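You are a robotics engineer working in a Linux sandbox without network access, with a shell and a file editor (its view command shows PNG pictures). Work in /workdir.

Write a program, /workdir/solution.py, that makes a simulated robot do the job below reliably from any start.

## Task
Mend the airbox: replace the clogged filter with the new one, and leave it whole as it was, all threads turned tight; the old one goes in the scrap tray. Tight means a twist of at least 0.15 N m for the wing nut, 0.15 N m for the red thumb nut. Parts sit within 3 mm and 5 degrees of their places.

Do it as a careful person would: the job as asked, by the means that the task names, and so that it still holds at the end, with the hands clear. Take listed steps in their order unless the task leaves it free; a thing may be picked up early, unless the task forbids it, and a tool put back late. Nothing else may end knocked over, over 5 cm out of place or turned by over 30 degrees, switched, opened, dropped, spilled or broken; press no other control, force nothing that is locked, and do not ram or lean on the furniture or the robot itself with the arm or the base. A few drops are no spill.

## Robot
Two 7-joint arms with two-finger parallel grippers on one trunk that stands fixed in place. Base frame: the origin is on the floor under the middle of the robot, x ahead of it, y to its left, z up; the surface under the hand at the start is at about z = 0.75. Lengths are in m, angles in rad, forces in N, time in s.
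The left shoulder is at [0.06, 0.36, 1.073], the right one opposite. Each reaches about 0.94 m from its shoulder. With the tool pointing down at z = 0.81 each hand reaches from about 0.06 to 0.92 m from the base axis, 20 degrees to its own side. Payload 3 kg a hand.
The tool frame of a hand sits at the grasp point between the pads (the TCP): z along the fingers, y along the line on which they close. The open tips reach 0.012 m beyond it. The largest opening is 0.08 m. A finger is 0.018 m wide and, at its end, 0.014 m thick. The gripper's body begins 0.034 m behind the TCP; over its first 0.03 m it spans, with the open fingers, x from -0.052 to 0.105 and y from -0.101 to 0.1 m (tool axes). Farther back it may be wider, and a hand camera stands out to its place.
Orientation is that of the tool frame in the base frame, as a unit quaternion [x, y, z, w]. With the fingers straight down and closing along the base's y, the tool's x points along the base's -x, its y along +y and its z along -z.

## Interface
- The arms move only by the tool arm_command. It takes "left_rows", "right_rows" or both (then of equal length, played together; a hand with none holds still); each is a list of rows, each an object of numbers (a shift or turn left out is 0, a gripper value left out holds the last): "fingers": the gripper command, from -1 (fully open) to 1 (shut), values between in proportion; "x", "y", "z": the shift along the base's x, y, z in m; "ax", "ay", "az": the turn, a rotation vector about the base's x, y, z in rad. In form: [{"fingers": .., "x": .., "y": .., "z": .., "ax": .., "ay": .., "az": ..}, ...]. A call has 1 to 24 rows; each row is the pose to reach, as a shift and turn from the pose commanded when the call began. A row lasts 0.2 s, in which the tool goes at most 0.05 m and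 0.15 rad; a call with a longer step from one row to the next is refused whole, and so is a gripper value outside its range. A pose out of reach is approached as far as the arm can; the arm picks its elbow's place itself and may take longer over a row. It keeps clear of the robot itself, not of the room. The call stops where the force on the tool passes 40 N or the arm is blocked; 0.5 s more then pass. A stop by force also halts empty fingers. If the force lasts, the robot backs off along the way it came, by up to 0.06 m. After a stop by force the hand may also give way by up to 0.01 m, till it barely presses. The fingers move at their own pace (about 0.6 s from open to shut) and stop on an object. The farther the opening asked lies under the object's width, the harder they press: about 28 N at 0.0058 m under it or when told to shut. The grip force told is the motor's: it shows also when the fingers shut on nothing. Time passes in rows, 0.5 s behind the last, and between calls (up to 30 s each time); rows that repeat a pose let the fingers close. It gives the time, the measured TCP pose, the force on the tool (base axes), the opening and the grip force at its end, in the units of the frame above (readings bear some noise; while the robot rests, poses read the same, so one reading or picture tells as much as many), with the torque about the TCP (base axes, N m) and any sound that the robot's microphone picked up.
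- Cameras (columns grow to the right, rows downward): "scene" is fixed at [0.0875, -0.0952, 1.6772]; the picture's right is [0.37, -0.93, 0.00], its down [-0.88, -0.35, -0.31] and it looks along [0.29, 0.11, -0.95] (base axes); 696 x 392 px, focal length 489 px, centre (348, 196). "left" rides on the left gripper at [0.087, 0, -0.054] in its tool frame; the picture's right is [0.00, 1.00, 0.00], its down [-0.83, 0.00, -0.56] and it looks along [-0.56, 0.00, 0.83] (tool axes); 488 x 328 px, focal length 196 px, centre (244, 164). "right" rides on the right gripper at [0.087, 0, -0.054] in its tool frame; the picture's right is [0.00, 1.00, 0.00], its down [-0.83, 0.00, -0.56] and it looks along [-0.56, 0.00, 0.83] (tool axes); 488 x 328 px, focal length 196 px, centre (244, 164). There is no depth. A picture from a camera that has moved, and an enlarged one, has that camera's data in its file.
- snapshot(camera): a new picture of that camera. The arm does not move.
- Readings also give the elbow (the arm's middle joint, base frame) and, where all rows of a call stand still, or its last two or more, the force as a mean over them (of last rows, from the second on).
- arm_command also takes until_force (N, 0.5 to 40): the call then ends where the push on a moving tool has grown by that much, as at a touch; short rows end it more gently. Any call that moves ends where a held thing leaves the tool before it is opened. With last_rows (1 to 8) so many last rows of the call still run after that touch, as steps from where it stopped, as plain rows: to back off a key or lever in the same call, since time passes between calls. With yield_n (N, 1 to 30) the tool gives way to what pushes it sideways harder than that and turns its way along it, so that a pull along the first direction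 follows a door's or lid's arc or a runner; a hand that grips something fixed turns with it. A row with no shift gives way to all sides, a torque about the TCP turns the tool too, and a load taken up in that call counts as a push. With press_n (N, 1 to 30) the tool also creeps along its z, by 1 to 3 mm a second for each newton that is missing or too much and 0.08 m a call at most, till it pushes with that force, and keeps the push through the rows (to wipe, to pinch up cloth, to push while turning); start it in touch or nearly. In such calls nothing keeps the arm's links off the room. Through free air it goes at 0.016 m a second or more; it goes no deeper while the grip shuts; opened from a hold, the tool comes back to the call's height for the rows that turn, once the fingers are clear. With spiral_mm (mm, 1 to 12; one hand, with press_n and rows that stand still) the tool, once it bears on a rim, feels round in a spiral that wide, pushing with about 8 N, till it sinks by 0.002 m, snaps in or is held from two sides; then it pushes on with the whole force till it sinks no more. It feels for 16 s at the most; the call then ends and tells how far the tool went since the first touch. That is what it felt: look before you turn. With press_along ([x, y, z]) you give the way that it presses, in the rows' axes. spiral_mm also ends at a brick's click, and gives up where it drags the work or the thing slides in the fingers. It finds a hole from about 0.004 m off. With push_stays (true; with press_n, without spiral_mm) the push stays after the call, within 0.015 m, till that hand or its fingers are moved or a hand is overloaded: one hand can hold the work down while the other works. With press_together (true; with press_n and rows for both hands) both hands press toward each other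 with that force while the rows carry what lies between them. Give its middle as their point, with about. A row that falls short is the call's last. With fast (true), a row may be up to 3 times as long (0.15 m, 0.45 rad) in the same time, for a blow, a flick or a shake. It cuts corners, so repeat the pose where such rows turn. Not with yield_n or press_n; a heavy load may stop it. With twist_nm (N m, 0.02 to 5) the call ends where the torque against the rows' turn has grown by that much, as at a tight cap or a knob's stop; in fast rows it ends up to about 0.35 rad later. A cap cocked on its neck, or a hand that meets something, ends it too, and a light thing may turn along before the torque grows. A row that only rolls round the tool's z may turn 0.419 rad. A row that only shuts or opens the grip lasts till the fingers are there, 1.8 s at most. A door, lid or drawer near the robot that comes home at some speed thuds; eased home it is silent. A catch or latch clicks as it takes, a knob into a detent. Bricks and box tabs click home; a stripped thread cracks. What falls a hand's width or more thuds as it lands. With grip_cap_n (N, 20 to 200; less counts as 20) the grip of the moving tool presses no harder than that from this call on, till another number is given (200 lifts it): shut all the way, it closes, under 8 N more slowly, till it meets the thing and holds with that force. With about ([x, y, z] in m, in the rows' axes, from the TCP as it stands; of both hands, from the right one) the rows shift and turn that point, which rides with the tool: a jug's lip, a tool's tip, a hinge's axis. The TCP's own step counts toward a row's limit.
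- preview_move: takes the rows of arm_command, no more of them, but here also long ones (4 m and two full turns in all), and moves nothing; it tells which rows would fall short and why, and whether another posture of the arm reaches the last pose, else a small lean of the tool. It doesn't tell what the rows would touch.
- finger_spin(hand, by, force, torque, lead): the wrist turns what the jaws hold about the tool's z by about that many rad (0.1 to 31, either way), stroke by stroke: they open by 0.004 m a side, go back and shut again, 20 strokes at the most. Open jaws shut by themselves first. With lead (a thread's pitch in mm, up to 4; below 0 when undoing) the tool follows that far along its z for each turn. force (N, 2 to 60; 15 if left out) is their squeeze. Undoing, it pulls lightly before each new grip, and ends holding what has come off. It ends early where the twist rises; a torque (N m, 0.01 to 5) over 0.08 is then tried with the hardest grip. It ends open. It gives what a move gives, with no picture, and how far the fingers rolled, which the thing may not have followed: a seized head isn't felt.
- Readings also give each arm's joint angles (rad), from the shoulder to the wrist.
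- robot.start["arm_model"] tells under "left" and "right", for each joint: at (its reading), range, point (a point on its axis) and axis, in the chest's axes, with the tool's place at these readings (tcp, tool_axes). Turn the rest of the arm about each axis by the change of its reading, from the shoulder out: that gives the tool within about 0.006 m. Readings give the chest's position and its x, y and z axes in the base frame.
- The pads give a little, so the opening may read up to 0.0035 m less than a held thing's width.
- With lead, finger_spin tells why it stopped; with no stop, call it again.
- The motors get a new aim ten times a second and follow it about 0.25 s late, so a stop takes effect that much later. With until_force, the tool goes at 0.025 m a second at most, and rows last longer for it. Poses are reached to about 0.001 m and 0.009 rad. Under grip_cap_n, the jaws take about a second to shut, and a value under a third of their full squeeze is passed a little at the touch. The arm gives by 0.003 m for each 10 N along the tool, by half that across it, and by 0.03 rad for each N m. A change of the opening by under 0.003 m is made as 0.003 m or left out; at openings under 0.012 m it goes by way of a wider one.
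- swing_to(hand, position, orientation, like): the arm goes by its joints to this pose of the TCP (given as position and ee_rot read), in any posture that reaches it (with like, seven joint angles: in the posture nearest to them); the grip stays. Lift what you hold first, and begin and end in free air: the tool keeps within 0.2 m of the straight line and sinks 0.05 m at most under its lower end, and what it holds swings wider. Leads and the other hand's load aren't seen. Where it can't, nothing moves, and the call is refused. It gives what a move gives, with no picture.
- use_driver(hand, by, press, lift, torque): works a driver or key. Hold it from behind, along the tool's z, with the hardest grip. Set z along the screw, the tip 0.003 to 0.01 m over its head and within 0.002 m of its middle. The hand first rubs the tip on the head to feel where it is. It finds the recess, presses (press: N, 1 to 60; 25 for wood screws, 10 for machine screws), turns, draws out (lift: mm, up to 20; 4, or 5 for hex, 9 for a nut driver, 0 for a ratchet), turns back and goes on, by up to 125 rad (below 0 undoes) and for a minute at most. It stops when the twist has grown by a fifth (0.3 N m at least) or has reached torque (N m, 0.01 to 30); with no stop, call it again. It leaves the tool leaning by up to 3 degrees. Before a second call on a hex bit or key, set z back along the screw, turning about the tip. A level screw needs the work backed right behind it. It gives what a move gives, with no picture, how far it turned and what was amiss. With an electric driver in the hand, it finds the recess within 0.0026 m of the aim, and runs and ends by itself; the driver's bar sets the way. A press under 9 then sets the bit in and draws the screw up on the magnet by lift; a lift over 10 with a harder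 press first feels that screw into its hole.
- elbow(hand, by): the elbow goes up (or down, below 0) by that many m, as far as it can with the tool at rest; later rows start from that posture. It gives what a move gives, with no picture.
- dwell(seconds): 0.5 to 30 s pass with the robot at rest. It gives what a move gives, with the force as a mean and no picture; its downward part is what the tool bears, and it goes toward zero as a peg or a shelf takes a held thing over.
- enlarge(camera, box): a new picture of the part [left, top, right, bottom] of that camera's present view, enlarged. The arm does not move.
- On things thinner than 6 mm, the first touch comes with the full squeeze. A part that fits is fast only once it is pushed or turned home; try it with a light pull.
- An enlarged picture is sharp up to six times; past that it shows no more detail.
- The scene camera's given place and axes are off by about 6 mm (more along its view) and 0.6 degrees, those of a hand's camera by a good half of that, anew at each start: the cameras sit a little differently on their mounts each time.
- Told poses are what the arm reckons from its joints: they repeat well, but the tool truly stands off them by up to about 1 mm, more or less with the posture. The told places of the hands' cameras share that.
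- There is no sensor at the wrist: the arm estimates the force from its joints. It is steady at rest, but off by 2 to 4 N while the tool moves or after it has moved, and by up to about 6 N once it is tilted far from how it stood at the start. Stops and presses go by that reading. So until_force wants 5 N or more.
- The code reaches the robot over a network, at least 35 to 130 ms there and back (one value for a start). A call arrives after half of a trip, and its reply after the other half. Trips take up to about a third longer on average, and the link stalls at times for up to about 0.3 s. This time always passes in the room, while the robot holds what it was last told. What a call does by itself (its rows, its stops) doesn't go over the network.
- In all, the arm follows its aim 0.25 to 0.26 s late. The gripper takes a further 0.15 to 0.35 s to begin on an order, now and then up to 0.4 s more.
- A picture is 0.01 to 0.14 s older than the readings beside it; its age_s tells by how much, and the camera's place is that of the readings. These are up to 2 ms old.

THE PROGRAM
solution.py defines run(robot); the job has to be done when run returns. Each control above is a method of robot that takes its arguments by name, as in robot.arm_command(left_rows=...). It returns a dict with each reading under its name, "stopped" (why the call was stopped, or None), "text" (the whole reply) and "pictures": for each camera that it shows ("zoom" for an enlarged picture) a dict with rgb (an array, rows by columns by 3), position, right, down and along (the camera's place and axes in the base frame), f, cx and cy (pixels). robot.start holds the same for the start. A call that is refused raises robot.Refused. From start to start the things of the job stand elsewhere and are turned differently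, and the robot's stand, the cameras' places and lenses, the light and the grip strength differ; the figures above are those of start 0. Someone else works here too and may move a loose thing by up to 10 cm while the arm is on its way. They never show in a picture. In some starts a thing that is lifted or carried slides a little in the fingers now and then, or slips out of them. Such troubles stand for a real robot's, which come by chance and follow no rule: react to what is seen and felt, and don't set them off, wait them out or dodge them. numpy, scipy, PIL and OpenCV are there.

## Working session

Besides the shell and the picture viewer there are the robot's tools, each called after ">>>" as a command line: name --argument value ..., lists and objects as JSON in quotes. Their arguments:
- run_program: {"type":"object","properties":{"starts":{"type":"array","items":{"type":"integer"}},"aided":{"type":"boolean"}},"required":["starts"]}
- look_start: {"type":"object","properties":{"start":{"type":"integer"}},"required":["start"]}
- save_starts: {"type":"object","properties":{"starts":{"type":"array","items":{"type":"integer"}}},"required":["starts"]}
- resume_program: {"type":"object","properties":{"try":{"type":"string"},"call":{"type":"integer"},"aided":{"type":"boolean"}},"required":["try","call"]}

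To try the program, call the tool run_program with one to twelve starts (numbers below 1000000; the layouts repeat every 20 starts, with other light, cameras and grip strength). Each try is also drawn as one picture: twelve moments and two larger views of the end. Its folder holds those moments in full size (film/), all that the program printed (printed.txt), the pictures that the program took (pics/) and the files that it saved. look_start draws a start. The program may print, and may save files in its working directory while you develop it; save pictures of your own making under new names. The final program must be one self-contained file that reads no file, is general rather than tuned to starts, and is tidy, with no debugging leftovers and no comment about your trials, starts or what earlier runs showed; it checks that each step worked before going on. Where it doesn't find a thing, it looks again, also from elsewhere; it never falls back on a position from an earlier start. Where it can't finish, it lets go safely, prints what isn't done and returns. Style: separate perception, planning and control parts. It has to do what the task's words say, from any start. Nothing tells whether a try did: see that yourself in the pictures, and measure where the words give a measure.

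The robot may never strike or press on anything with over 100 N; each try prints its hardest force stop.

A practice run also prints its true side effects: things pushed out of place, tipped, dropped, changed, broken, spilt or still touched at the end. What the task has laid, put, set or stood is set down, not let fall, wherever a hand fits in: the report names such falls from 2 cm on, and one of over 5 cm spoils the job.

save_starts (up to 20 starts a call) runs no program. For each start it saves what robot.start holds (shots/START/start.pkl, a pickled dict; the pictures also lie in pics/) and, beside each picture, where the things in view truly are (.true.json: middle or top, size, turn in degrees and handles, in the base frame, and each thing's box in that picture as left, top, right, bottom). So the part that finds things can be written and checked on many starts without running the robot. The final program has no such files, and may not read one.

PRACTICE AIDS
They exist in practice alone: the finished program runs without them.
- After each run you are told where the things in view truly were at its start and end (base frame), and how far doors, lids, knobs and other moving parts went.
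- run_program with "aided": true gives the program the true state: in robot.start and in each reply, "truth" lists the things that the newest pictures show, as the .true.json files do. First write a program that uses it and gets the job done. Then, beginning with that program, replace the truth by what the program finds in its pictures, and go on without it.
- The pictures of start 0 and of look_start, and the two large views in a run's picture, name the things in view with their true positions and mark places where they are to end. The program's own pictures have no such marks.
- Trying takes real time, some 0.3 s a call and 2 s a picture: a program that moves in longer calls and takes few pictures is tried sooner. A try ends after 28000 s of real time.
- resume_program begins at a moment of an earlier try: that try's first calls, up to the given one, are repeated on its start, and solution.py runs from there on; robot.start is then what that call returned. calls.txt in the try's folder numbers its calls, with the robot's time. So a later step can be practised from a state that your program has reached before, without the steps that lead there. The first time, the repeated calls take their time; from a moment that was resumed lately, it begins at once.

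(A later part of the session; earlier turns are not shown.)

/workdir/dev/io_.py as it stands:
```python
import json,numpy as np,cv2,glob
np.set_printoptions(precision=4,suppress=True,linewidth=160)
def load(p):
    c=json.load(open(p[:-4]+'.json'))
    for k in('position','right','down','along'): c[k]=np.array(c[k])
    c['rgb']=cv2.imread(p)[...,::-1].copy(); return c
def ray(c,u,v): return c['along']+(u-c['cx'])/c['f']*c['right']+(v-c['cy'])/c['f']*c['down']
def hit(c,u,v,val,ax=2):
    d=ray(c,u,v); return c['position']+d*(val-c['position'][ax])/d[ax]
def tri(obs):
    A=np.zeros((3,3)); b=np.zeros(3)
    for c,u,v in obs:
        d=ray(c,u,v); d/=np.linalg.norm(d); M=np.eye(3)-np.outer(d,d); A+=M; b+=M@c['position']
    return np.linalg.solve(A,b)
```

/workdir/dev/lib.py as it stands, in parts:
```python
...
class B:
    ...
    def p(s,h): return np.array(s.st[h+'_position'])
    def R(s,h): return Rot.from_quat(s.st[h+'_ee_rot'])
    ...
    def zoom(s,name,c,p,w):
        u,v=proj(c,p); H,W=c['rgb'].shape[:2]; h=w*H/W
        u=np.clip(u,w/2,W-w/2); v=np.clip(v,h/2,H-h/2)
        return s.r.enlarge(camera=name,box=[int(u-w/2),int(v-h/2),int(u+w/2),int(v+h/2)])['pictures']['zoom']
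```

```bash
cd /workdir
cat > dev/percept.py <<'EOF'
import numpy as np
import cv2
from scipy.spatial.transform import Rotation

# ----------------------------------------------------------------------------
# Geometry
# ----------------------------------------------------------------------------


def turn(vector):
    """Rotation matrix of a rotation vector."""
    return cv2.Rodrigues(np.asarray(vector, float))[0]


def turn_vector(matrix):
    return Rotation.from_matrix(matrix).as_rotvec()


def wrap(angle, period=2 * np.pi):
    return (angle + period / 2) % period - period / 2


class Pose:
    """A rigid frame: origin p, axes as the columns of R."""

    def __init__(self, p=(0, 0, 0), R=None):
        self.p = np.array(p, float)
        self.R = np.eye(3) if R is None else np.array(R, float)

    @staticmethod
    def level(x, y, z, yaw=0.0):
        return Pose((x, y, z), turn((0, 0, yaw)))

    def __mul__(self, other):
        return Pose(self.p + self.R @ other.p, self.R @ other.R)

    def inverse(self):
        return Pose(-self.R.T @ self.p, self.R.T)

    def apply(self, points):
        return np.asarray(points, float) @ self.R.T + self.p

    def local(self, points):
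        return (np.asarray(points, float) - self.p) @ self.R

    def moved(self, shift=(0, 0, 0), spin=(0, 0, 0)):
        """Shifted along, and turned in place about, the outer axes."""
        return Pose(self.p + shift, turn(spin) @ self.R)

    @property
    def yaw(self):
        """Heading of the y axis, 0 along the outer y."""
        return float(np.arctan2(-self.R[0, 1], self.R[1, 1]))

    @property
    def tilt(self):
        return float(np.arccos(np.clip(self.R[2, 2], -1, 1)))


# ----------------------------------------------------------------------------
# Part models: solids, and the edges that they show in a picture
# ----------------------------------------------------------------------------


def ring(radius, z, centre=(0, 0), count=48):
    """Points and tangents of a level circle."""
    a = (np.arange(count) + 0.5) * 2 * np.pi / count
    points = np.c_[centre[0] + radius * np.cos(a), centre[1] + radius * np.sin(a), np.full(count, z)]
    return points, np.c_[-np.sin(a), np.cos(a), np.zeros(count)]


def line(a, b, count=10):
    a, b = np.array(a, float), np.array(b, float)
    share = (np.arange(count) + 0.5) / count
    return a + share[:, None] * (b - a), np.tile((b - a) / np.linalg.norm(b - a), (count, 1))


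def joined(edges):
    return np.vstack([e[0] for e in edges]), np.vstack([e[1] for e in edges])


def outline(half_x, half_y, corner, z, spacing=0.006):
    """Points and tangents of a level rectangle with round corners."""
    x, y = half_x - corner, half_y - corner
    edges = [line((s * half_x, -y, z), (s * half_x, y, z), int(2 * y / spacing)) for s in (-1, 1)]
    edges += [line((-x, s * half_y, z), (x, s * half_y, z), int(2 * x / spacing)) for s in (-1, 1)]
    points, tangents = ring(corner, z, count=16)
    points[:, :2] += np.sign(points[:, :2]) * (x, y)
    return joined(edges + [(points, tangents)])


class Cylinder:
    def __init__(self, radius, low, high, centre=(0, 0), bore=0.0, flanks=0):
        self.radius, self.low, self.high, self.bore = radius, low, high, bore
        self.centre, self.flank_count = np.array(centre, float), flanks

    def contains(self, q, grow):
        r = np.hypot(q[..., 0] - self.centre[0], q[..., 1] - self.centre[1])
        inside = (r < self.radius + grow) & (q[..., 2] > self.low - grow) & (q[..., 2] < self.high + grow)
        return inside & (r >= self.bore - grow) if self.bore else inside

    def flanks(self, eye):
        """The two straight lines of the outline as seen from the eye."""
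        d = eye[:2] - self.centre
        if not self.flank_count or np.hypot(*d) < 1.5 * self.radius:
            return []
        spread = np.arccos(self.radius / np.hypot(*d))
        feet = [self.centre + self.radius * np.array([np.cos(a), np.sin(a)])
                for a in np.arctan2(d[1], d[0]) + np.array([-spread, spread])]
        return [line((*f, self.low), (*f, self.high), self.flank_count) for f in feet]


class Box:
    def __init__(self, low, high):
        self.low, self.high = np.minimum(low, high), np.maximum(low, high)

    def contains(self, q, grow):
        return ((q > self.low - grow) & (q < self.high + grow)).all(-1)

    def flanks(self, eye):
        return []


class Model:
    """A part in its own frame, with the origin in the middle of its underside."""

    def __init__(self, solids, edges, height, radius, symmetry=None):
        self.solids, self.edges = solids, joined(edges)
        self.height, self.radius = height, radius
        self.symmetry = symmetry  # the least turn that leaves it alike; None if it is round

    def hides(self, pose, points, eye, grow):
        """Which of the points this part, at that pose, hides from the eye."""
        points, eye = pose.local(points), pose.local(eye)
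        way = eye - points
        length = np.linalg.norm(way, axis=1, keepdims=True)
        steps = np.r_[np.arange(0.0008, 0.03, 0.0008), np.arange(0.03, 0.2, 0.002)]
        q = points[:, None] + (way / length)[:, None] * np.minimum(steps, length)[..., None]
        hidden = np.zeros(len(points), bool)
        for solid in self.solids:
            hidden |= solid.contains(q, grow).any(1)
        return hidden

    def seen_edges(self, pose, view):
        """The edge points (own frame) that are in sight in the view."""
        eye = view.pose.p
        flanks = [f for solid in self.solids for f in solid.flanks(pose.local(eye))]
        points, tangents = joined([self.edges] + flanks)
        world = pose.apply(points)
        keep = view.shows(world) & ~self.hides(pose, world, eye, -0.0003)
        for other, where in view.blockers:
            if other is not self:
                keep &= ~other.hides(where, world, eye, 0.0006)
        return points[keep], tangents[keep]


def fingers_model(opening):
    """Both fingers in the tool frame, as blocks that step outward toward the hand."""
    blocks = [(0.0, 0.015, -0.007, 0.0125), (0.003, 0.021, -0.013, -0.002),
              (0.006, 0.027, -0.022, -0.008), (0.003, 0.029, -0.045, -0.02)]
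    solids = [Box((-0.0095, side * (opening / 2 + inner), back), (0.0095, side * (opening / 2 + outer), front))
              for side in (-1, 1) for inner, outer, back, front in blocks]
    return Model(solids, [ring(0.001, 0)], 0, 0)


# ----------------------------------------------------------------------------
# Perception
# ----------------------------------------------------------------------------


class View:
    """A picture with its camera. Blockers are the (model, pose) pairs known to stand in the way."""

    def __init__(self, picture, mount_error=None, blockers=()):
        self.rgb = np.asarray(picture["rgb"])
        self.f, self.centre = picture["f"], np.array([picture["cx"], picture["cy"]]) - 0.5
        axes = np.array([picture["right"], picture["down"], picture["along"]], float).T
        self.told = Pose(picture["position"], Rotation.from_matrix(axes).as_matrix())
        self.pose = self.told * (mount_error or Pose())
        self.blockers = list(blockers)
        self.size = np.array(self.rgb.shape[1::-1])
        self.tone = cv2.GaussianBlur(np.log(self.rgb.astype(np.float32) + 30), (0, 0), 0.7)
        self._fields = {}

    def project(self, points):
        q = self.pose.local(points)
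        return self.centre + self.f * q[..., :2] / np.maximum(q[..., 2:], 1e-3)

    def shows(self, points, border=3):
        pixels = self.project(points)
        return ((pixels > border) & (pixels < self.size - 1 - border)).all(-1)

    def at_height(self, pixels, z):
        """Where the rays of these pixels meet the level z."""
        flat = (np.asarray(pixels, float) - self.centre) / self.f
        rays = np.concatenate([flat, np.ones_like(flat[..., :1])], -1) @ self.pose.R.T
        return self.pose.p + rays * (z - self.pose.p[2]) / np.minimum(rays[..., 2:], -1e-3)

    def scale(self, point):
        """Pixels to the metre at that point."""
        return self.f / max(self.pose.local(point)[2], 0.02)

    def normals(self, points, tangents):
        along = self.project(points + 1e-4 * tangents) - self.project(points)
        along /= np.linalg.norm(along, axis=-1, keepdims=True) + 1e-12
        return np.stack([-along[..., 1], along[..., 0]], -1)

    def edge_field(self, blur):
        """Per pixel the doubled angle of the colour gradient, as a vector: long on clean edges."""
        blur = round(max(blur, 0.7) * 2) / 2
        if blur not in self._fields:
            tone = cv2.GaussianBlur(self.tone, (0, 0), max(0.5, 0.4 * blur))
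            gx, gy = (cv2.Scharr(tone, cv2.CV_32F, *d) / 32 for d in ((1, 0), (0, 1)))
            field = np.dstack([(gx * gx - gy * gy).sum(2), 2 * (gx * gy).sum(2)])
            power = (gx * gx + gy * gy).sum(2)
            floor = 6 * np.percentile(power, 40) + 1e-6
            field = cv2.GaussianBlur(field, (0, 0), blur)
            self._fields[blur] = field / (cv2.GaussianBlur(power, (0, 0), blur) + floor)[..., None]
        return self._fields[blur]

    def agreement(self, points, tangents, blur=1.0):
        """For each edge point how well the picture shows such an edge there (-1 to 1; 0 outside)."""
        pixels = np.rint(self.project(points)).astype(int)
        n = self.normals(points, tangents)
        inside = ((pixels >= 0) & (pixels < self.size)).all(-1)
        pixels = np.clip(pixels, 0, self.size - 1)
        field = self.edge_field(blur)[pixels[..., 1], pixels[..., 0]]
        return inside * (field[..., 0] * (n[..., 0] ** 2 - n[..., 1] ** 2) + field[..., 1] * 2 * n[..., 0] * n[..., 1])

    def nearest_edges(self, pixels, normals, reach):
        """Along each normal, the offset of the likeliest edge (pixels) and a weight for it."""
        offsets = np.arange(-np.ceil(2 * reach) - 1, np.ceil(2 * reach) + 1.1, 0.5)
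        side = np.stack([normals[:, 1], -normals[:, 0]], -1)
        profile = 0
        for k in (-1.5, 0, 1.5):
            at = (pixels + k * side)[:, None] + offsets[:, None] * normals[:, None]
            at = at.astype(np.float32)
            profile = profile + cv2.remap(self.tone, at[..., 0], at[..., 1], cv2.INTER_CUBIC,
                                          borderMode=cv2.BORDER_REPLICATE) / 3
        slope = np.linalg.norm(profile[:, 2:] - profile[:, :-2], axis=2)
        before, here, after = slope[:, :-2], slope[:, 1:-1], slope[:, 2:]
        offsets = offsets[2:-2]
        strength = here / (here + 0.06)
        merit = ((here >= before) & (here > after)) * strength * np.exp(-0.5 * (offsets / reach) ** 2)
        k, rows = merit.argmax(1), np.arange(len(pixels))
        a, b, c = before[rows, k], here[rows, k], after[rows, k]
        fine = np.clip(0.25 * (a - c) / np.minimum(a - 2 * b + c, -1e-9), -0.25, 0.25)
        return offsets[k] + fine, strength[rows, k] ** 2 * (merit[rows, k] > 0)


ALL_WAYS = np.eye(6)
ON_A_LEVEL = ALL_WAYS[[0, 1, 5]]
ON_A_LEVEL_ROUND = ALL_WAYS[[0, 1]]


def solve_edges(place, count, reaches):
    """Fit parameters so that model edges lie on picture edges.

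    place(x) gives a list of (view, points, tangents); reaches are the search widths in metres.
    """
    x = np.zeros(count)
    for reach in reaches:
        targets = []
        for view, points, tangents in place(x):
            pixels, normals = view.project(points), view.normals(points, tangents)
            width = max(reach * view.scale(points.mean(0)), 1.0)
            offsets, weights = view.nearest_edges(pixels, normals, width)
            targets.append((pixels + offsets[:, None] * normals, normals, weights, width))

        def misses(x):
            return np.concatenate([((view.project(points) - goal) * normals).sum(1) / width
                                   for (view, points, _), (goal, normals, _, width) in zip(place(x), targets)])

        weights = np.concatenate([t[2] for t in targets])
        miss = misses(x)
        slopes = np.array([(misses(x + 1e-5 * e) - miss) / 1e-5 for e in np.eye(count)]).T
        step = np.zeros(count)
        for softness in (1.0, 0.6, 0.4, 0.4):
            w = weights / (1 + ((miss + slopes @ step) / softness) ** 2) ** 2
            normal = slopes.T @ (w[:, None] * slopes)
            step = -np.linalg.solve(normal + 1e-4 * np.diag(np.diag(normal)) + 30 * np.eye(count),
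                                    slopes.T @ (w * miss))
        x = x + step
    return x


def refine(model, pose, views, ways, reach=0.002):
    """Move the pose in the given ways (rows: shift, turn) onto the edges. Gives the pose and its score."""
    for reaches in ([reach] * 2 + [0.6 * reach] * 2, [0.0007, 0.0005, 0.0004, 0.0003, 0.0003]):
        seen = [(view, *model.seen_edges(pose, view)) for view in views]
        seen = [s for s in seen if len(s[1]) >= 8]
        if not seen:
            return pose, 0.0

        def shifted(x, start=pose):
            return start.moved(*np.split(x @ ways, 2))

        def place(x):
            at = shifted(x)
            return [(view, at.apply(points), tangents @ at.R.T) for view, points, tangents in seen]

        pose = shifted(solve_edges(place, len(ways), reaches))
    marks = np.concatenate([view.agreement(pose.apply(points), tangents @ pose.R.T)
                            for view, points, tangents in seen])
    return pose, float(marks.sum() / (len(marks) + 10))
EOF
cat > dev/models0.py <<'EOF'
from percept import *
def cover(hx=0.07,hy=0.105,cr=0.012,kr=0.0275,kt=0.0255,kz=0.032,ch=0.002,hole=0.004,top=0.004,nut=None):
    solids=[Box((-hx+.003,-hy+.003,0),(hx-.003,hy-.003,top)),Cylinder(kr,top,kz-ch,flanks=8),Cylinder(kt,top,kz)]
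    edges=[outline(hx,hy,cr,top),ring(kr,top),ring(kr,kz-ch),ring(kt,kz)]
    return Model(solids,edges,kz,0.126,np.pi)
EOF
cat > dev/viz.py <<'EOF'
import cv2,numpy as np
def draw(view,items,S=2,crop=None):
    im=cv2.resize(view.rgb,None,fx=S,fy=S,interpolation=cv2.INTER_CUBIC)
    for model,pose in items:
        pts,_=model.seen_edges(pose,view)
        for u,v in view.project(pose.apply(pts)):
            cv2.circle(im,(int(((u+.5)*S-.5)*16),int(((v+.5)*S-.5)*16)),14,(0,255,0),-1,cv2.LINE_AA,4)
    if crop is not None:
        im=im[crop[1]*S:crop[3]*S,crop[0]*S:crop[2]*S]
    return im
def save(ims,cols=2,out='/tmp/a.png'):
    h=max(i.shape[0] for i in ims); w=max(i.shape[1] for i in ims)
    ims=[np.pad(i,((0,h-i.shape[0]),(0,w-i.shape[1]),(0,0))) for i in ims]
    while len(ims)%cols: ims.append(ims[0]*0)
    cv2.imwrite(out,np.vstack([np.hstack(ims[k:k+cols]) for k in range(0,len(ims),cols)])[...,::-1])
EOF
cat > dev/t1.py <<'EOF'
import sys,glob; sys.path.insert(0,'dev')
from io_ import *; from models0 import *; from viz import *
MOUNT=Pose((0.0866,0,-0.0536),np.array([[0,1,0],[-0.8259,0,-0.5638],[-0.5638,0,0.8259]]).T)
def mk(p,err=None,w=0.08):
    v=View(load(p),err); v.blockers=[(fingers_model(w),v.told*MOUNT.inverse())]; return v
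def calib(views,model,pose,err=Pose(),reaches=((0.006,0.005,0.004,0.003,0.002),(0.0015,0.001,0.0007,0.0005,0.0005))):
    for rs in reaches:
        for v in views: v.pose=v.told*err
        seen=[(v,*model.seen_edges(pose,v)) for v in views]
        def place(x):
            e=err.moved(x[:3],x[3:6]); at=pose.moved((x[6],x[7],0),(0,0,x[8]))
            for v in views: v.pose=v.told*e
            return [(v,at.apply(p),t@at.R.T) for v,p,t in seen]
        x=solve_edges(place,9,rs); place(x)
        err=err.moved(x[:3],x[3:6]); pose=pose.moved((x[6],x[7],0),(0,0,x[8]))
    return err,pose
if __name__=='__main__':
  for st,tr in((13,(0.501,-0.159,-1)),(12,(0.488,-0.074,-35)),(10,(0.36,-0.009,-8))):
    fs=sorted(glob.glob(f'runs/009_start{st}/pics/*right.png'))[-6:]; zs=sorted(glob.glob(f'runs/009_start{st}/pics/*zoom.png'))
    V=[mk(f) for f in fs]; m=cover()
    err,pose=calib(V[:5],m,Pose.level(tr[0],tr[1],0.82,np.radians(tr[2])))
    print(st,err.p*1000,np.degrees(turn_vector(err.R)),pose.p,np.degrees(pose.yaw))
    for f in fs+zs:
        v=mk(f,err); p,s=refine(m,pose,[v],ALL_WAYS[[0,1,2,5]]); print('   ',f[-13:],(p.p-pose.p)*1000,round(s,2))
    if st==12: save([draw(mk(f,err),[(m,pose)],1) for f in fs[1:5]]+[draw(mk(f,err),[(m,pose)],1) for f in zs[:2]],3)
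EOF
python3 dev/t1.py
```

```text
13 [3.7194 4.4675 0.7312] [-0.1873 -0.6107 -0.0936] [ 0.5012 -0.1587  0.82  ] -0.960598816747153
    021_right.png [-0.1731 -0.0285 -0.345 ] 0.7
    023_right.png [ 0.2764  0.0347 -0.138 ] 0.73
    028_right.png [-0.0119  0.0173  0.0575] 0.71
    031_right.png [-0.0461 -0.0741  0.102 ] 0.74
    035_right.png [1.1248 0.4562 1.1605] 0.7
    040_right.png [-0.0979  0.0269  0.6848] 0.59
    /024_zoom.png [ 1.0167 -0.278  -1.9861] 0.76
    /036_zoom.png [-0.5854  0.1669 -1.6297] 0.69
    /041_zoom.png [-1.3799  0.1913  1.3535] 0.57
12 [-2.7821 -3.0599  4.3909] [ 0.1729  0.8414 -1.35  ] [ 0.4882 -0.0742  0.82  ] -32.854323743330816
    021_right.png [-0.0172  0.072   0.178 ] 0.63
    023_right.png [-0.1807  0.4404  0.4737] 0.59
    028_right.png [-0.2743  0.0255  0.2776] 0.61
    032_right.png [-0.0352 -0.2842  0.3298] 0.6
    035_right.png [ 0.0501 -0.0248  0.0278] 0.67
    041_right.png [-2.5356  0.3956  0.049 ] 0.56
    /025_zoom.png [ 1.208  -0.0275 -1.9947] 0.61
    /036_zoom.png [-1.0809 -0.1697 -1.8319] 0.59
    /042_zoom.png [-3.8858  1.2857  1.6208] 0.61
10 [-1.2867  0.8598  6.2156] [ 0.3329  0.0153 -0.9644] [ 0.3601 -0.0086  0.82  ] -6.513235633335451
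    021_right.png [-0.0594  0.4377 -0.466 ] 0.57
    023_right.png [-0.0722 -0.1487  0.2813] 0.59
    028_right.png [ 0.2707 -0.1608 -0.2807] 0.54
    031_right.png [ 0.133   1.1072 -0.159 ] 0.48
    035_right.png [0.1677 0.126  1.012 ] 0.57
    041_right.png [-1.3437  1.5701  0.0415] 0.55
    /024_zoom.png [ 1.9925  0.8083 -2.3095] 0.63
    /036_zoom.png [-1.6828 -0.2286 -1.3261] 0.5
    /042_zoom.png [ 1.1483  0.3931 -2.5665] 0.37
```

View /tmp/a.png

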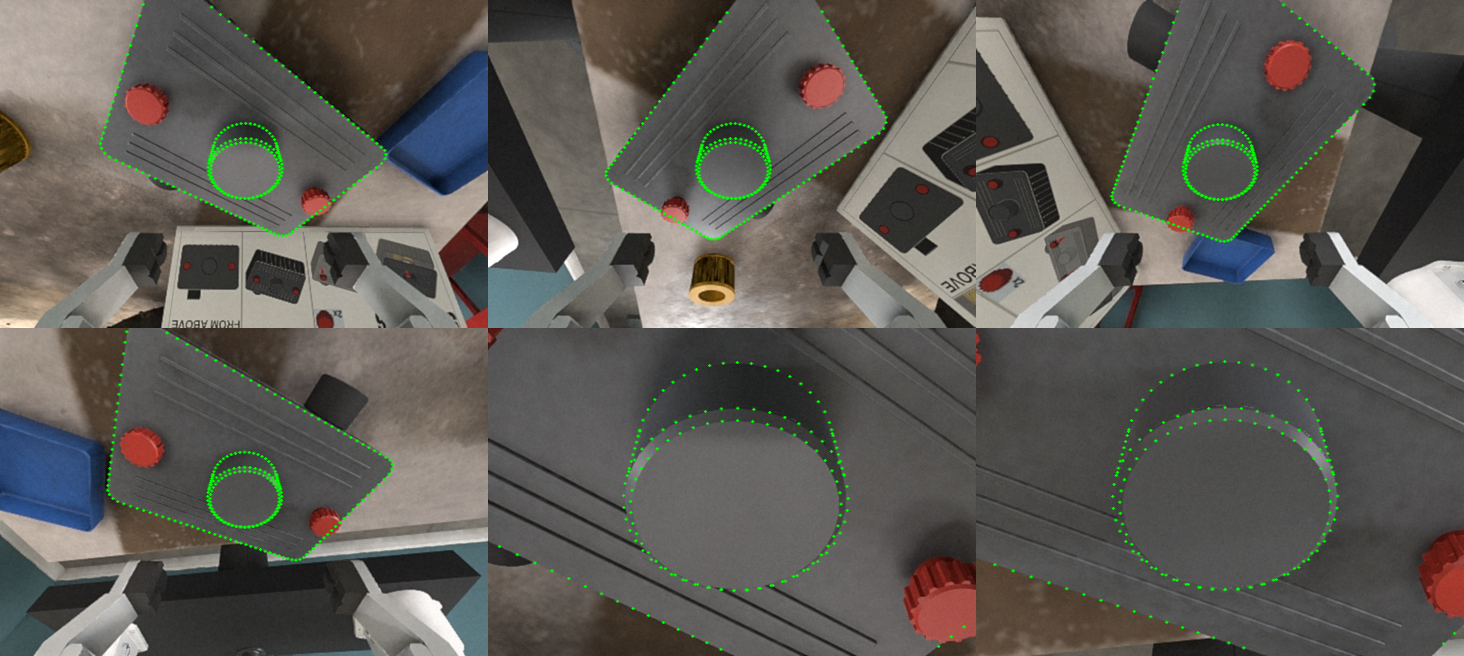

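```bash
cd /workdir; ls; ls dev runs; cat dev/percept.py
```

```text
dev
pics
runs
shots
solution.py
start0
dev:
e.py
io_.py
lib.py
models0.py
mont.py
ortho.py
percept.py
t1.py
viz.py

runs:
002_start0
003_start13
004_start13
005_start13
006_start13
007_start13
008_start13
009_start0
009_start10
009_start12
009_start13
010_start10
import numpy as np
import cv2
from scipy.spatial.transform import Rotation

# ----------------------------------------------------------------------------
# Geometry
# ----------------------------------------------------------------------------


def turn(vector):
    """Rotation matrix of a rotation vector."""
    return cv2.Rodrigues(np.asarray(vector, float))[0]


def turn_vector(matrix):
    return Rotation.from_matrix(matrix).as_rotvec()


def wrap(angle, period=2 * np.pi):
    return (angle + period / 2) % period - period / 2


class Pose:
    """A rigid frame: origin p, axes as the columns of R."""

    def __init__(self, p=(0, 0, 0), R=None):
        self.p = np.array(p, float)
        self.R = np.eye(3) if R is None else np.array(R, float)

    @staticmethod
    def level(x, y, z, yaw=0.0):
        return Pose((x, y, z), turn((0, 0, yaw)))

    def __mul__(self, other):
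        return Pose(self.p + self.R @ other.p, self.R @ other.R)

    def inverse(self):
        return Pose(-self.R.T @ self.p, self.R.T)

    def apply(self, points):
        return np.asarray(points, float) @ self.R.T + self.p

    def local(self, points):
        return (np.asarray(points, float) - self.p) @ self.R

    def moved(self, shift=(0, 0, 0), spin=(0, 0, 0)):
        """Shifted along, and turned in place about, the outer axes."""
        return Pose(self.p + shift, turn(spin) @ self.R)

    @property
    def yaw(self):
        """Heading of the y axis, 0 along the outer y."""
        return float(np.arctan2(-self.R[0, 1], self.R[1, 1]))

    @property
    def tilt(self):
        return float(np.arccos(np.clip(self.R[2, 2], -1, 1)))


# ----------------------------------------------------------------------------
# Part models: solids, and the edges that they show in a picture
# ----------------------------------------------------------------------------


def ring(radius, z, centre=(0, 0), count=48):
    """Points and tangents of a level circle."""
    a = (np.arange(count) + 0.5) * 2 * np.pi / count
    points = np.c_[centre[0] + radius * np.cos(a), centre[1] + radius * np.sin(a), np.full(count, z)]
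    return points, np.c_[-np.sin(a), np.cos(a), np.zeros(count)]


def line(a, b, count=10):
    a, b = np.array(a, float), np.array(b, float)
    share = (np.arange(count) + 0.5) / count
    return a + share[:, None] * (b - a), np.tile((b - a) / np.linalg.norm(b - a), (count, 1))


def joined(edges):
    return np.vstack([e[0] for e in edges]), np.vstack([e[1] for e in edges])


def outline(half_x, half_y, corner, z, spacing=0.006):
    """Points and tangents of a level rectangle with round corners."""
    x, y = half_x - corner, half_y - corner
    edges = [line((s * half_x, -y, z), (s * half_x, y, z), int(2 * y / spacing)) for s in (-1, 1)]
    edges += [line((-x, s * half_y, z), (x, s * half_y, z), int(2 * x / spacing)) for s in (-1, 1)]
    points, tangents = ring(corner, z, count=16)
    points[:, :2] += np.sign(points[:, :2]) * (x, y)
    return joined(edges + [(points, tangents)])


class Cylinder:
    def __init__(self, radius, low, high, centre=(0, 0), bore=0.0, flanks=0):
        self.radius, self.low, self.high, self.bore = radius, low, high, bore
        self.centre, self.flank_count = np.array(centre, float), flanks

    def contains(self, q, grow):
        r = np.hypot(q[..., 0] - self.centre[0], q[..., 1] - self.centre[1])
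        inside = (r < self.radius + grow) & (q[..., 2] > self.low - grow) & (q[..., 2] < self.high + grow)
        return inside & (r >= self.bore - grow) if self.bore else inside

    def flanks(self, eye):
        """The two straight lines of the outline as seen from the eye."""
        d = eye[:2] - self.centre
        if not self.flank_count or np.hypot(*d) < 1.5 * self.radius:
            return []
        spread = np.arccos(self.radius / np.hypot(*d))
        feet = [self.centre + self.radius * np.array([np.cos(a), np.sin(a)])
                for a in np.arctan2(d[1], d[0]) + np.array([-spread, spread])]
        return [line((*f, self.low), (*f, self.high), self.flank_count) for f in feet]


class Box:
    def __init__(self, low, high):
        self.low, self.high = np.minimum(low, high), np.maximum(low, high)

    def contains(self, q, grow):
        return ((q > self.low - grow) & (q < self.high + grow)).all(-1)

    def flanks(self, eye):
        return []


class Model:
    """A part in its own frame, with the origin in the middle of its underside."""

    def __init__(self, solids, edges, height, radius, symmetry=None):
        self.solids, self.edges = solids, joined(edges)
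        self.height, self.radius = height, radius
        self.symmetry = symmetry  # the least turn that leaves it alike; None if it is round

    def hides(self, pose, points, eye, grow):
        """Which of the points this part, at that pose, hides from the eye."""
        points, eye = pose.local(points), pose.local(eye)
        way = eye - points
        length = np.linalg.norm(way, axis=1, keepdims=True)
        steps = np.r_[np.arange(0.0008, 0.03, 0.0008), np.arange(0.03, 0.2, 0.002)]
        q = points[:, None] + (way / length)[:, None] * np.minimum(steps, length)[..., None]
        hidden = np.zeros(len(points), bool)
        for solid in self.solids:
            hidden |= solid.contains(q, grow).any(1)
        return hidden

    def seen_edges(self, pose, view):
        """The edge points (own frame) that are in sight in the view."""
        eye = view.pose.p
        flanks = [f for solid in self.solids for f in solid.flanks(pose.local(eye))]
        points, tangents = joined([self.edges] + flanks)
        world = pose.apply(points)
        keep = view.shows(world) & ~self.hides(pose, world, eye, -0.0003)
        for other, where in view.blockers:
            if other is not self:
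                keep &= ~other.hides(where, world, eye, 0.0006)
        return points[keep], tangents[keep]


def fingers_model(opening):
    """Both fingers in the tool frame, as blocks that step outward toward the hand."""
    blocks = [(0.0, 0.015, -0.007, 0.0125), (0.003, 0.021, -0.013, -0.002),
              (0.006, 0.027, -0.022, -0.008), (0.003, 0.029, -0.045, -0.02)]
    solids = [Box((-0.0095, side * (opening / 2 + inner), back), (0.0095, side * (opening / 2 + outer), front))
              for side in (-1, 1) for inner, outer, back, front in blocks]
    return Model(solids, [ring(0.001, 0)], 0, 0)


# ----------------------------------------------------------------------------
# Perception
# ----------------------------------------------------------------------------


class View:
    """A picture with its camera. Blockers are the (model, pose) pairs known to stand in the way."""

    def __init__(self, picture, mount_error=None, blockers=()):
        self.rgb = np.asarray(picture["rgb"])
        self.f, self.centre = picture["f"], np.array([picture["cx"], picture["cy"]]) - 0.5
        axes = np.array([picture["right"], picture["down"], picture["along"]], float).T
        self.told = Pose(picture["position"], Rotation.from_matrix(axes).as_matrix())
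        self.pose = self.told * (mount_error or Pose())
        self.blockers = list(blockers)
        self.size = np.array(self.rgb.shape[1::-1])
        self.tone = cv2.GaussianBlur(np.log(self.rgb.astype(np.float32) + 30), (0, 0), 0.7)
        self._fields = {}

    def project(self, points):
        q = self.pose.local(points)
        return self.centre + self.f * q[..., :2] / np.maximum(q[..., 2:], 1e-3)

    def shows(self, points, border=3):
        pixels = self.project(points)
        return ((pixels > border) & (pixels < self.size - 1 - border)).all(-1)

    def at_height(self, pixels, z):
        """Where the rays of these pixels meet the level z."""
        flat = (np.asarray(pixels, float) - self.centre) / self.f
        rays = np.concatenate([flat, np.ones_like(flat[..., :1])], -1) @ self.pose.R.T
        return self.pose.p + rays * (z - self.pose.p[2]) / np.minimum(rays[..., 2:], -1e-3)

    def scale(self, point):
        """Pixels to the metre at that point."""
        return self.f / max(self.pose.local(point)[2], 0.02)

    def normals(self, points, tangents):
        along = self.project(points + 1e-4 * tangents) - self.project(points)
        along /= np.linalg.norm(along, axis=-1, keepdims=True) + 1e-12
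        return np.stack([-along[..., 1], along[..., 0]], -1)

    def edge_field(self, blur):
        """Per pixel the doubled angle of the colour gradient, as a vector: long on clean edges."""
        blur = round(max(blur, 0.7) * 2) / 2
        if blur not in self._fields:
            tone = cv2.GaussianBlur(self.tone, (0, 0), max(0.5, 0.4 * blur))
            gx, gy = (cv2.Scharr(tone, cv2.CV_32F, *d) / 32 for d in ((1, 0), (0, 1)))
            field = np.dstack([(gx * gx - gy * gy).sum(2), 2 * (gx * gy).sum(2)])
            power = (gx * gx + gy * gy).sum(2)
            floor = 6 * np.percentile(power, 40) + 1e-6
            field = cv2.GaussianBlur(field, (0, 0), blur)
            self._fields[blur] = field / (cv2.GaussianBlur(power, (0, 0), blur) + floor)[..., None]
        return self._fields[blur]

    def agreement(self, points, tangents, blur=1.0):
        """For each edge point how well the picture shows such an edge there (-1 to 1; 0 outside)."""
        pixels = np.rint(self.project(points)).astype(int)
        n = self.normals(points, tangents)
        inside = ((pixels >= 0) & (pixels < self.size)).all(-1)
        pixels = np.clip(pixels, 0, self.size - 1)
        field = self.edge_field(blur)[pixels[..., 1], pixels[..., 0]]
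        return inside * (field[..., 0] * (n[..., 0] ** 2 - n[..., 1] ** 2) + field[..., 1] * 2 * n[..., 0] * n[..., 1])

    def nearest_edges(self, pixels, normals, reach):
        """Along each normal, the offset of the likeliest edge (pixels) and a weight for it."""
        offsets = np.arange(-np.ceil(2 * reach) - 1, np.ceil(2 * reach) + 1.1, 0.5)
        side = np.stack([normals[:, 1], -normals[:, 0]], -1)
        profile = 0
        for k in (-1.5, 0, 1.5):
            at = (pixels + k * side)[:, None] + offsets[:, None] * normals[:, None]
            at = at.astype(np.float32)
            profile = profile + cv2.remap(self.tone, at[..., 0], at[..., 1], cv2.INTER_CUBIC,
                                          borderMode=cv2.BORDER_REPLICATE) / 3
        slope = np.linalg.norm(profile[:, 2:] - profile[:, :-2], axis=2)
        before, here, after = slope[:, :-2], slope[:, 1:-1], slope[:, 2:]
        offsets = offsets[2:-2]
        strength = here / (here + 0.06)
        merit = ((here >= before) & (here > after)) * strength * np.exp(-0.5 * (offsets / reach) ** 2)
        k, rows = merit.argmax(1), np.arange(len(pixels))
        a, b, c = before[rows, k], here[rows, k], after[rows, k]
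        fine = np.clip(0.25 * (a - c) / np.minimum(a - 2 * b + c, -1e-9), -0.25, 0.25)
        return offsets[k] + fine, strength[rows, k] ** 2 * (merit[rows, k] > 0)


ALL_WAYS = np.eye(6)
ON_A_LEVEL = ALL_WAYS[[0, 1, 5]]
ON_A_LEVEL_ROUND = ALL_WAYS[[0, 1]]


def solve_edges(place, count, reaches):
    """Fit parameters so that model edges lie on picture edges.

    place(x) gives a list of (view, points, tangents); reaches are the search widths in metres.
    """
    x = np.zeros(count)
    for reach in reaches:
        targets = []
        for view, points, tangents in place(x):
            pixels, normals = view.project(points), view.normals(points, tangents)
            width = max(reach * view.scale(points.mean(0)), 1.0)
            offsets, weights = view.nearest_edges(pixels, normals, width)
            targets.append((pixels + offsets[:, None] * normals, normals, weights, width))

        def misses(x):
            return np.concatenate([((view.project(points) - goal) * normals).sum(1) / width
                                   for (view, points, _), (goal, normals, _, width) in zip(place(x), targets)])

        weights = np.concatenate([t[2] for t in targets])
        miss = misses(x)
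        slopes = np.array([(misses(x + 1e-5 * e) - miss) / 1e-5 for e in np.eye(count)]).T
        step = np.zeros(count)
        for softness in (1.0, 0.6, 0.4, 0.4):
            w = weights / (1 + ((miss + slopes @ step) / softness) ** 2) ** 2
            normal = slopes.T @ (w[:, None] * slopes)
            step = -np.linalg.solve(normal + 1e-4 * np.diag(np.diag(normal)) + 30 * np.eye(count),
                                    slopes.T @ (w * miss))
        x = x + step
    return x


def refine(model, pose, views, ways, reach=0.002):
    """Move the pose in the given ways (rows: shift, turn) onto the edges. Gives the pose and its score."""
    for reaches in ([reach] * 2 + [0.6 * reach] * 2, [0.0007, 0.0005, 0.0004, 0.0003, 0.0003]):
        seen = [(view, *model.seen_edges(pose, view)) for view in views]
        seen = [s for s in seen if len(s[1]) >= 8]
        if not seen:
            return pose, 0.0

        def shifted(x, start=pose):
            return start.moved(*np.split(x @ ways, 2))

        def place(x):
            at = shifted(x)
            return [(view, at.apply(points), tangents @ at.R.T) for view, points, tangents in seen]

        pose = shifted(solve_edges(place, len(ways), reaches))
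    marks = np.concatenate([view.agreement(pose.apply(points), tangents @ pose.R.T)
                            for view, points, tangents in seen])
    return pose, float(marks.sum() / (len(marks) + 10))
```

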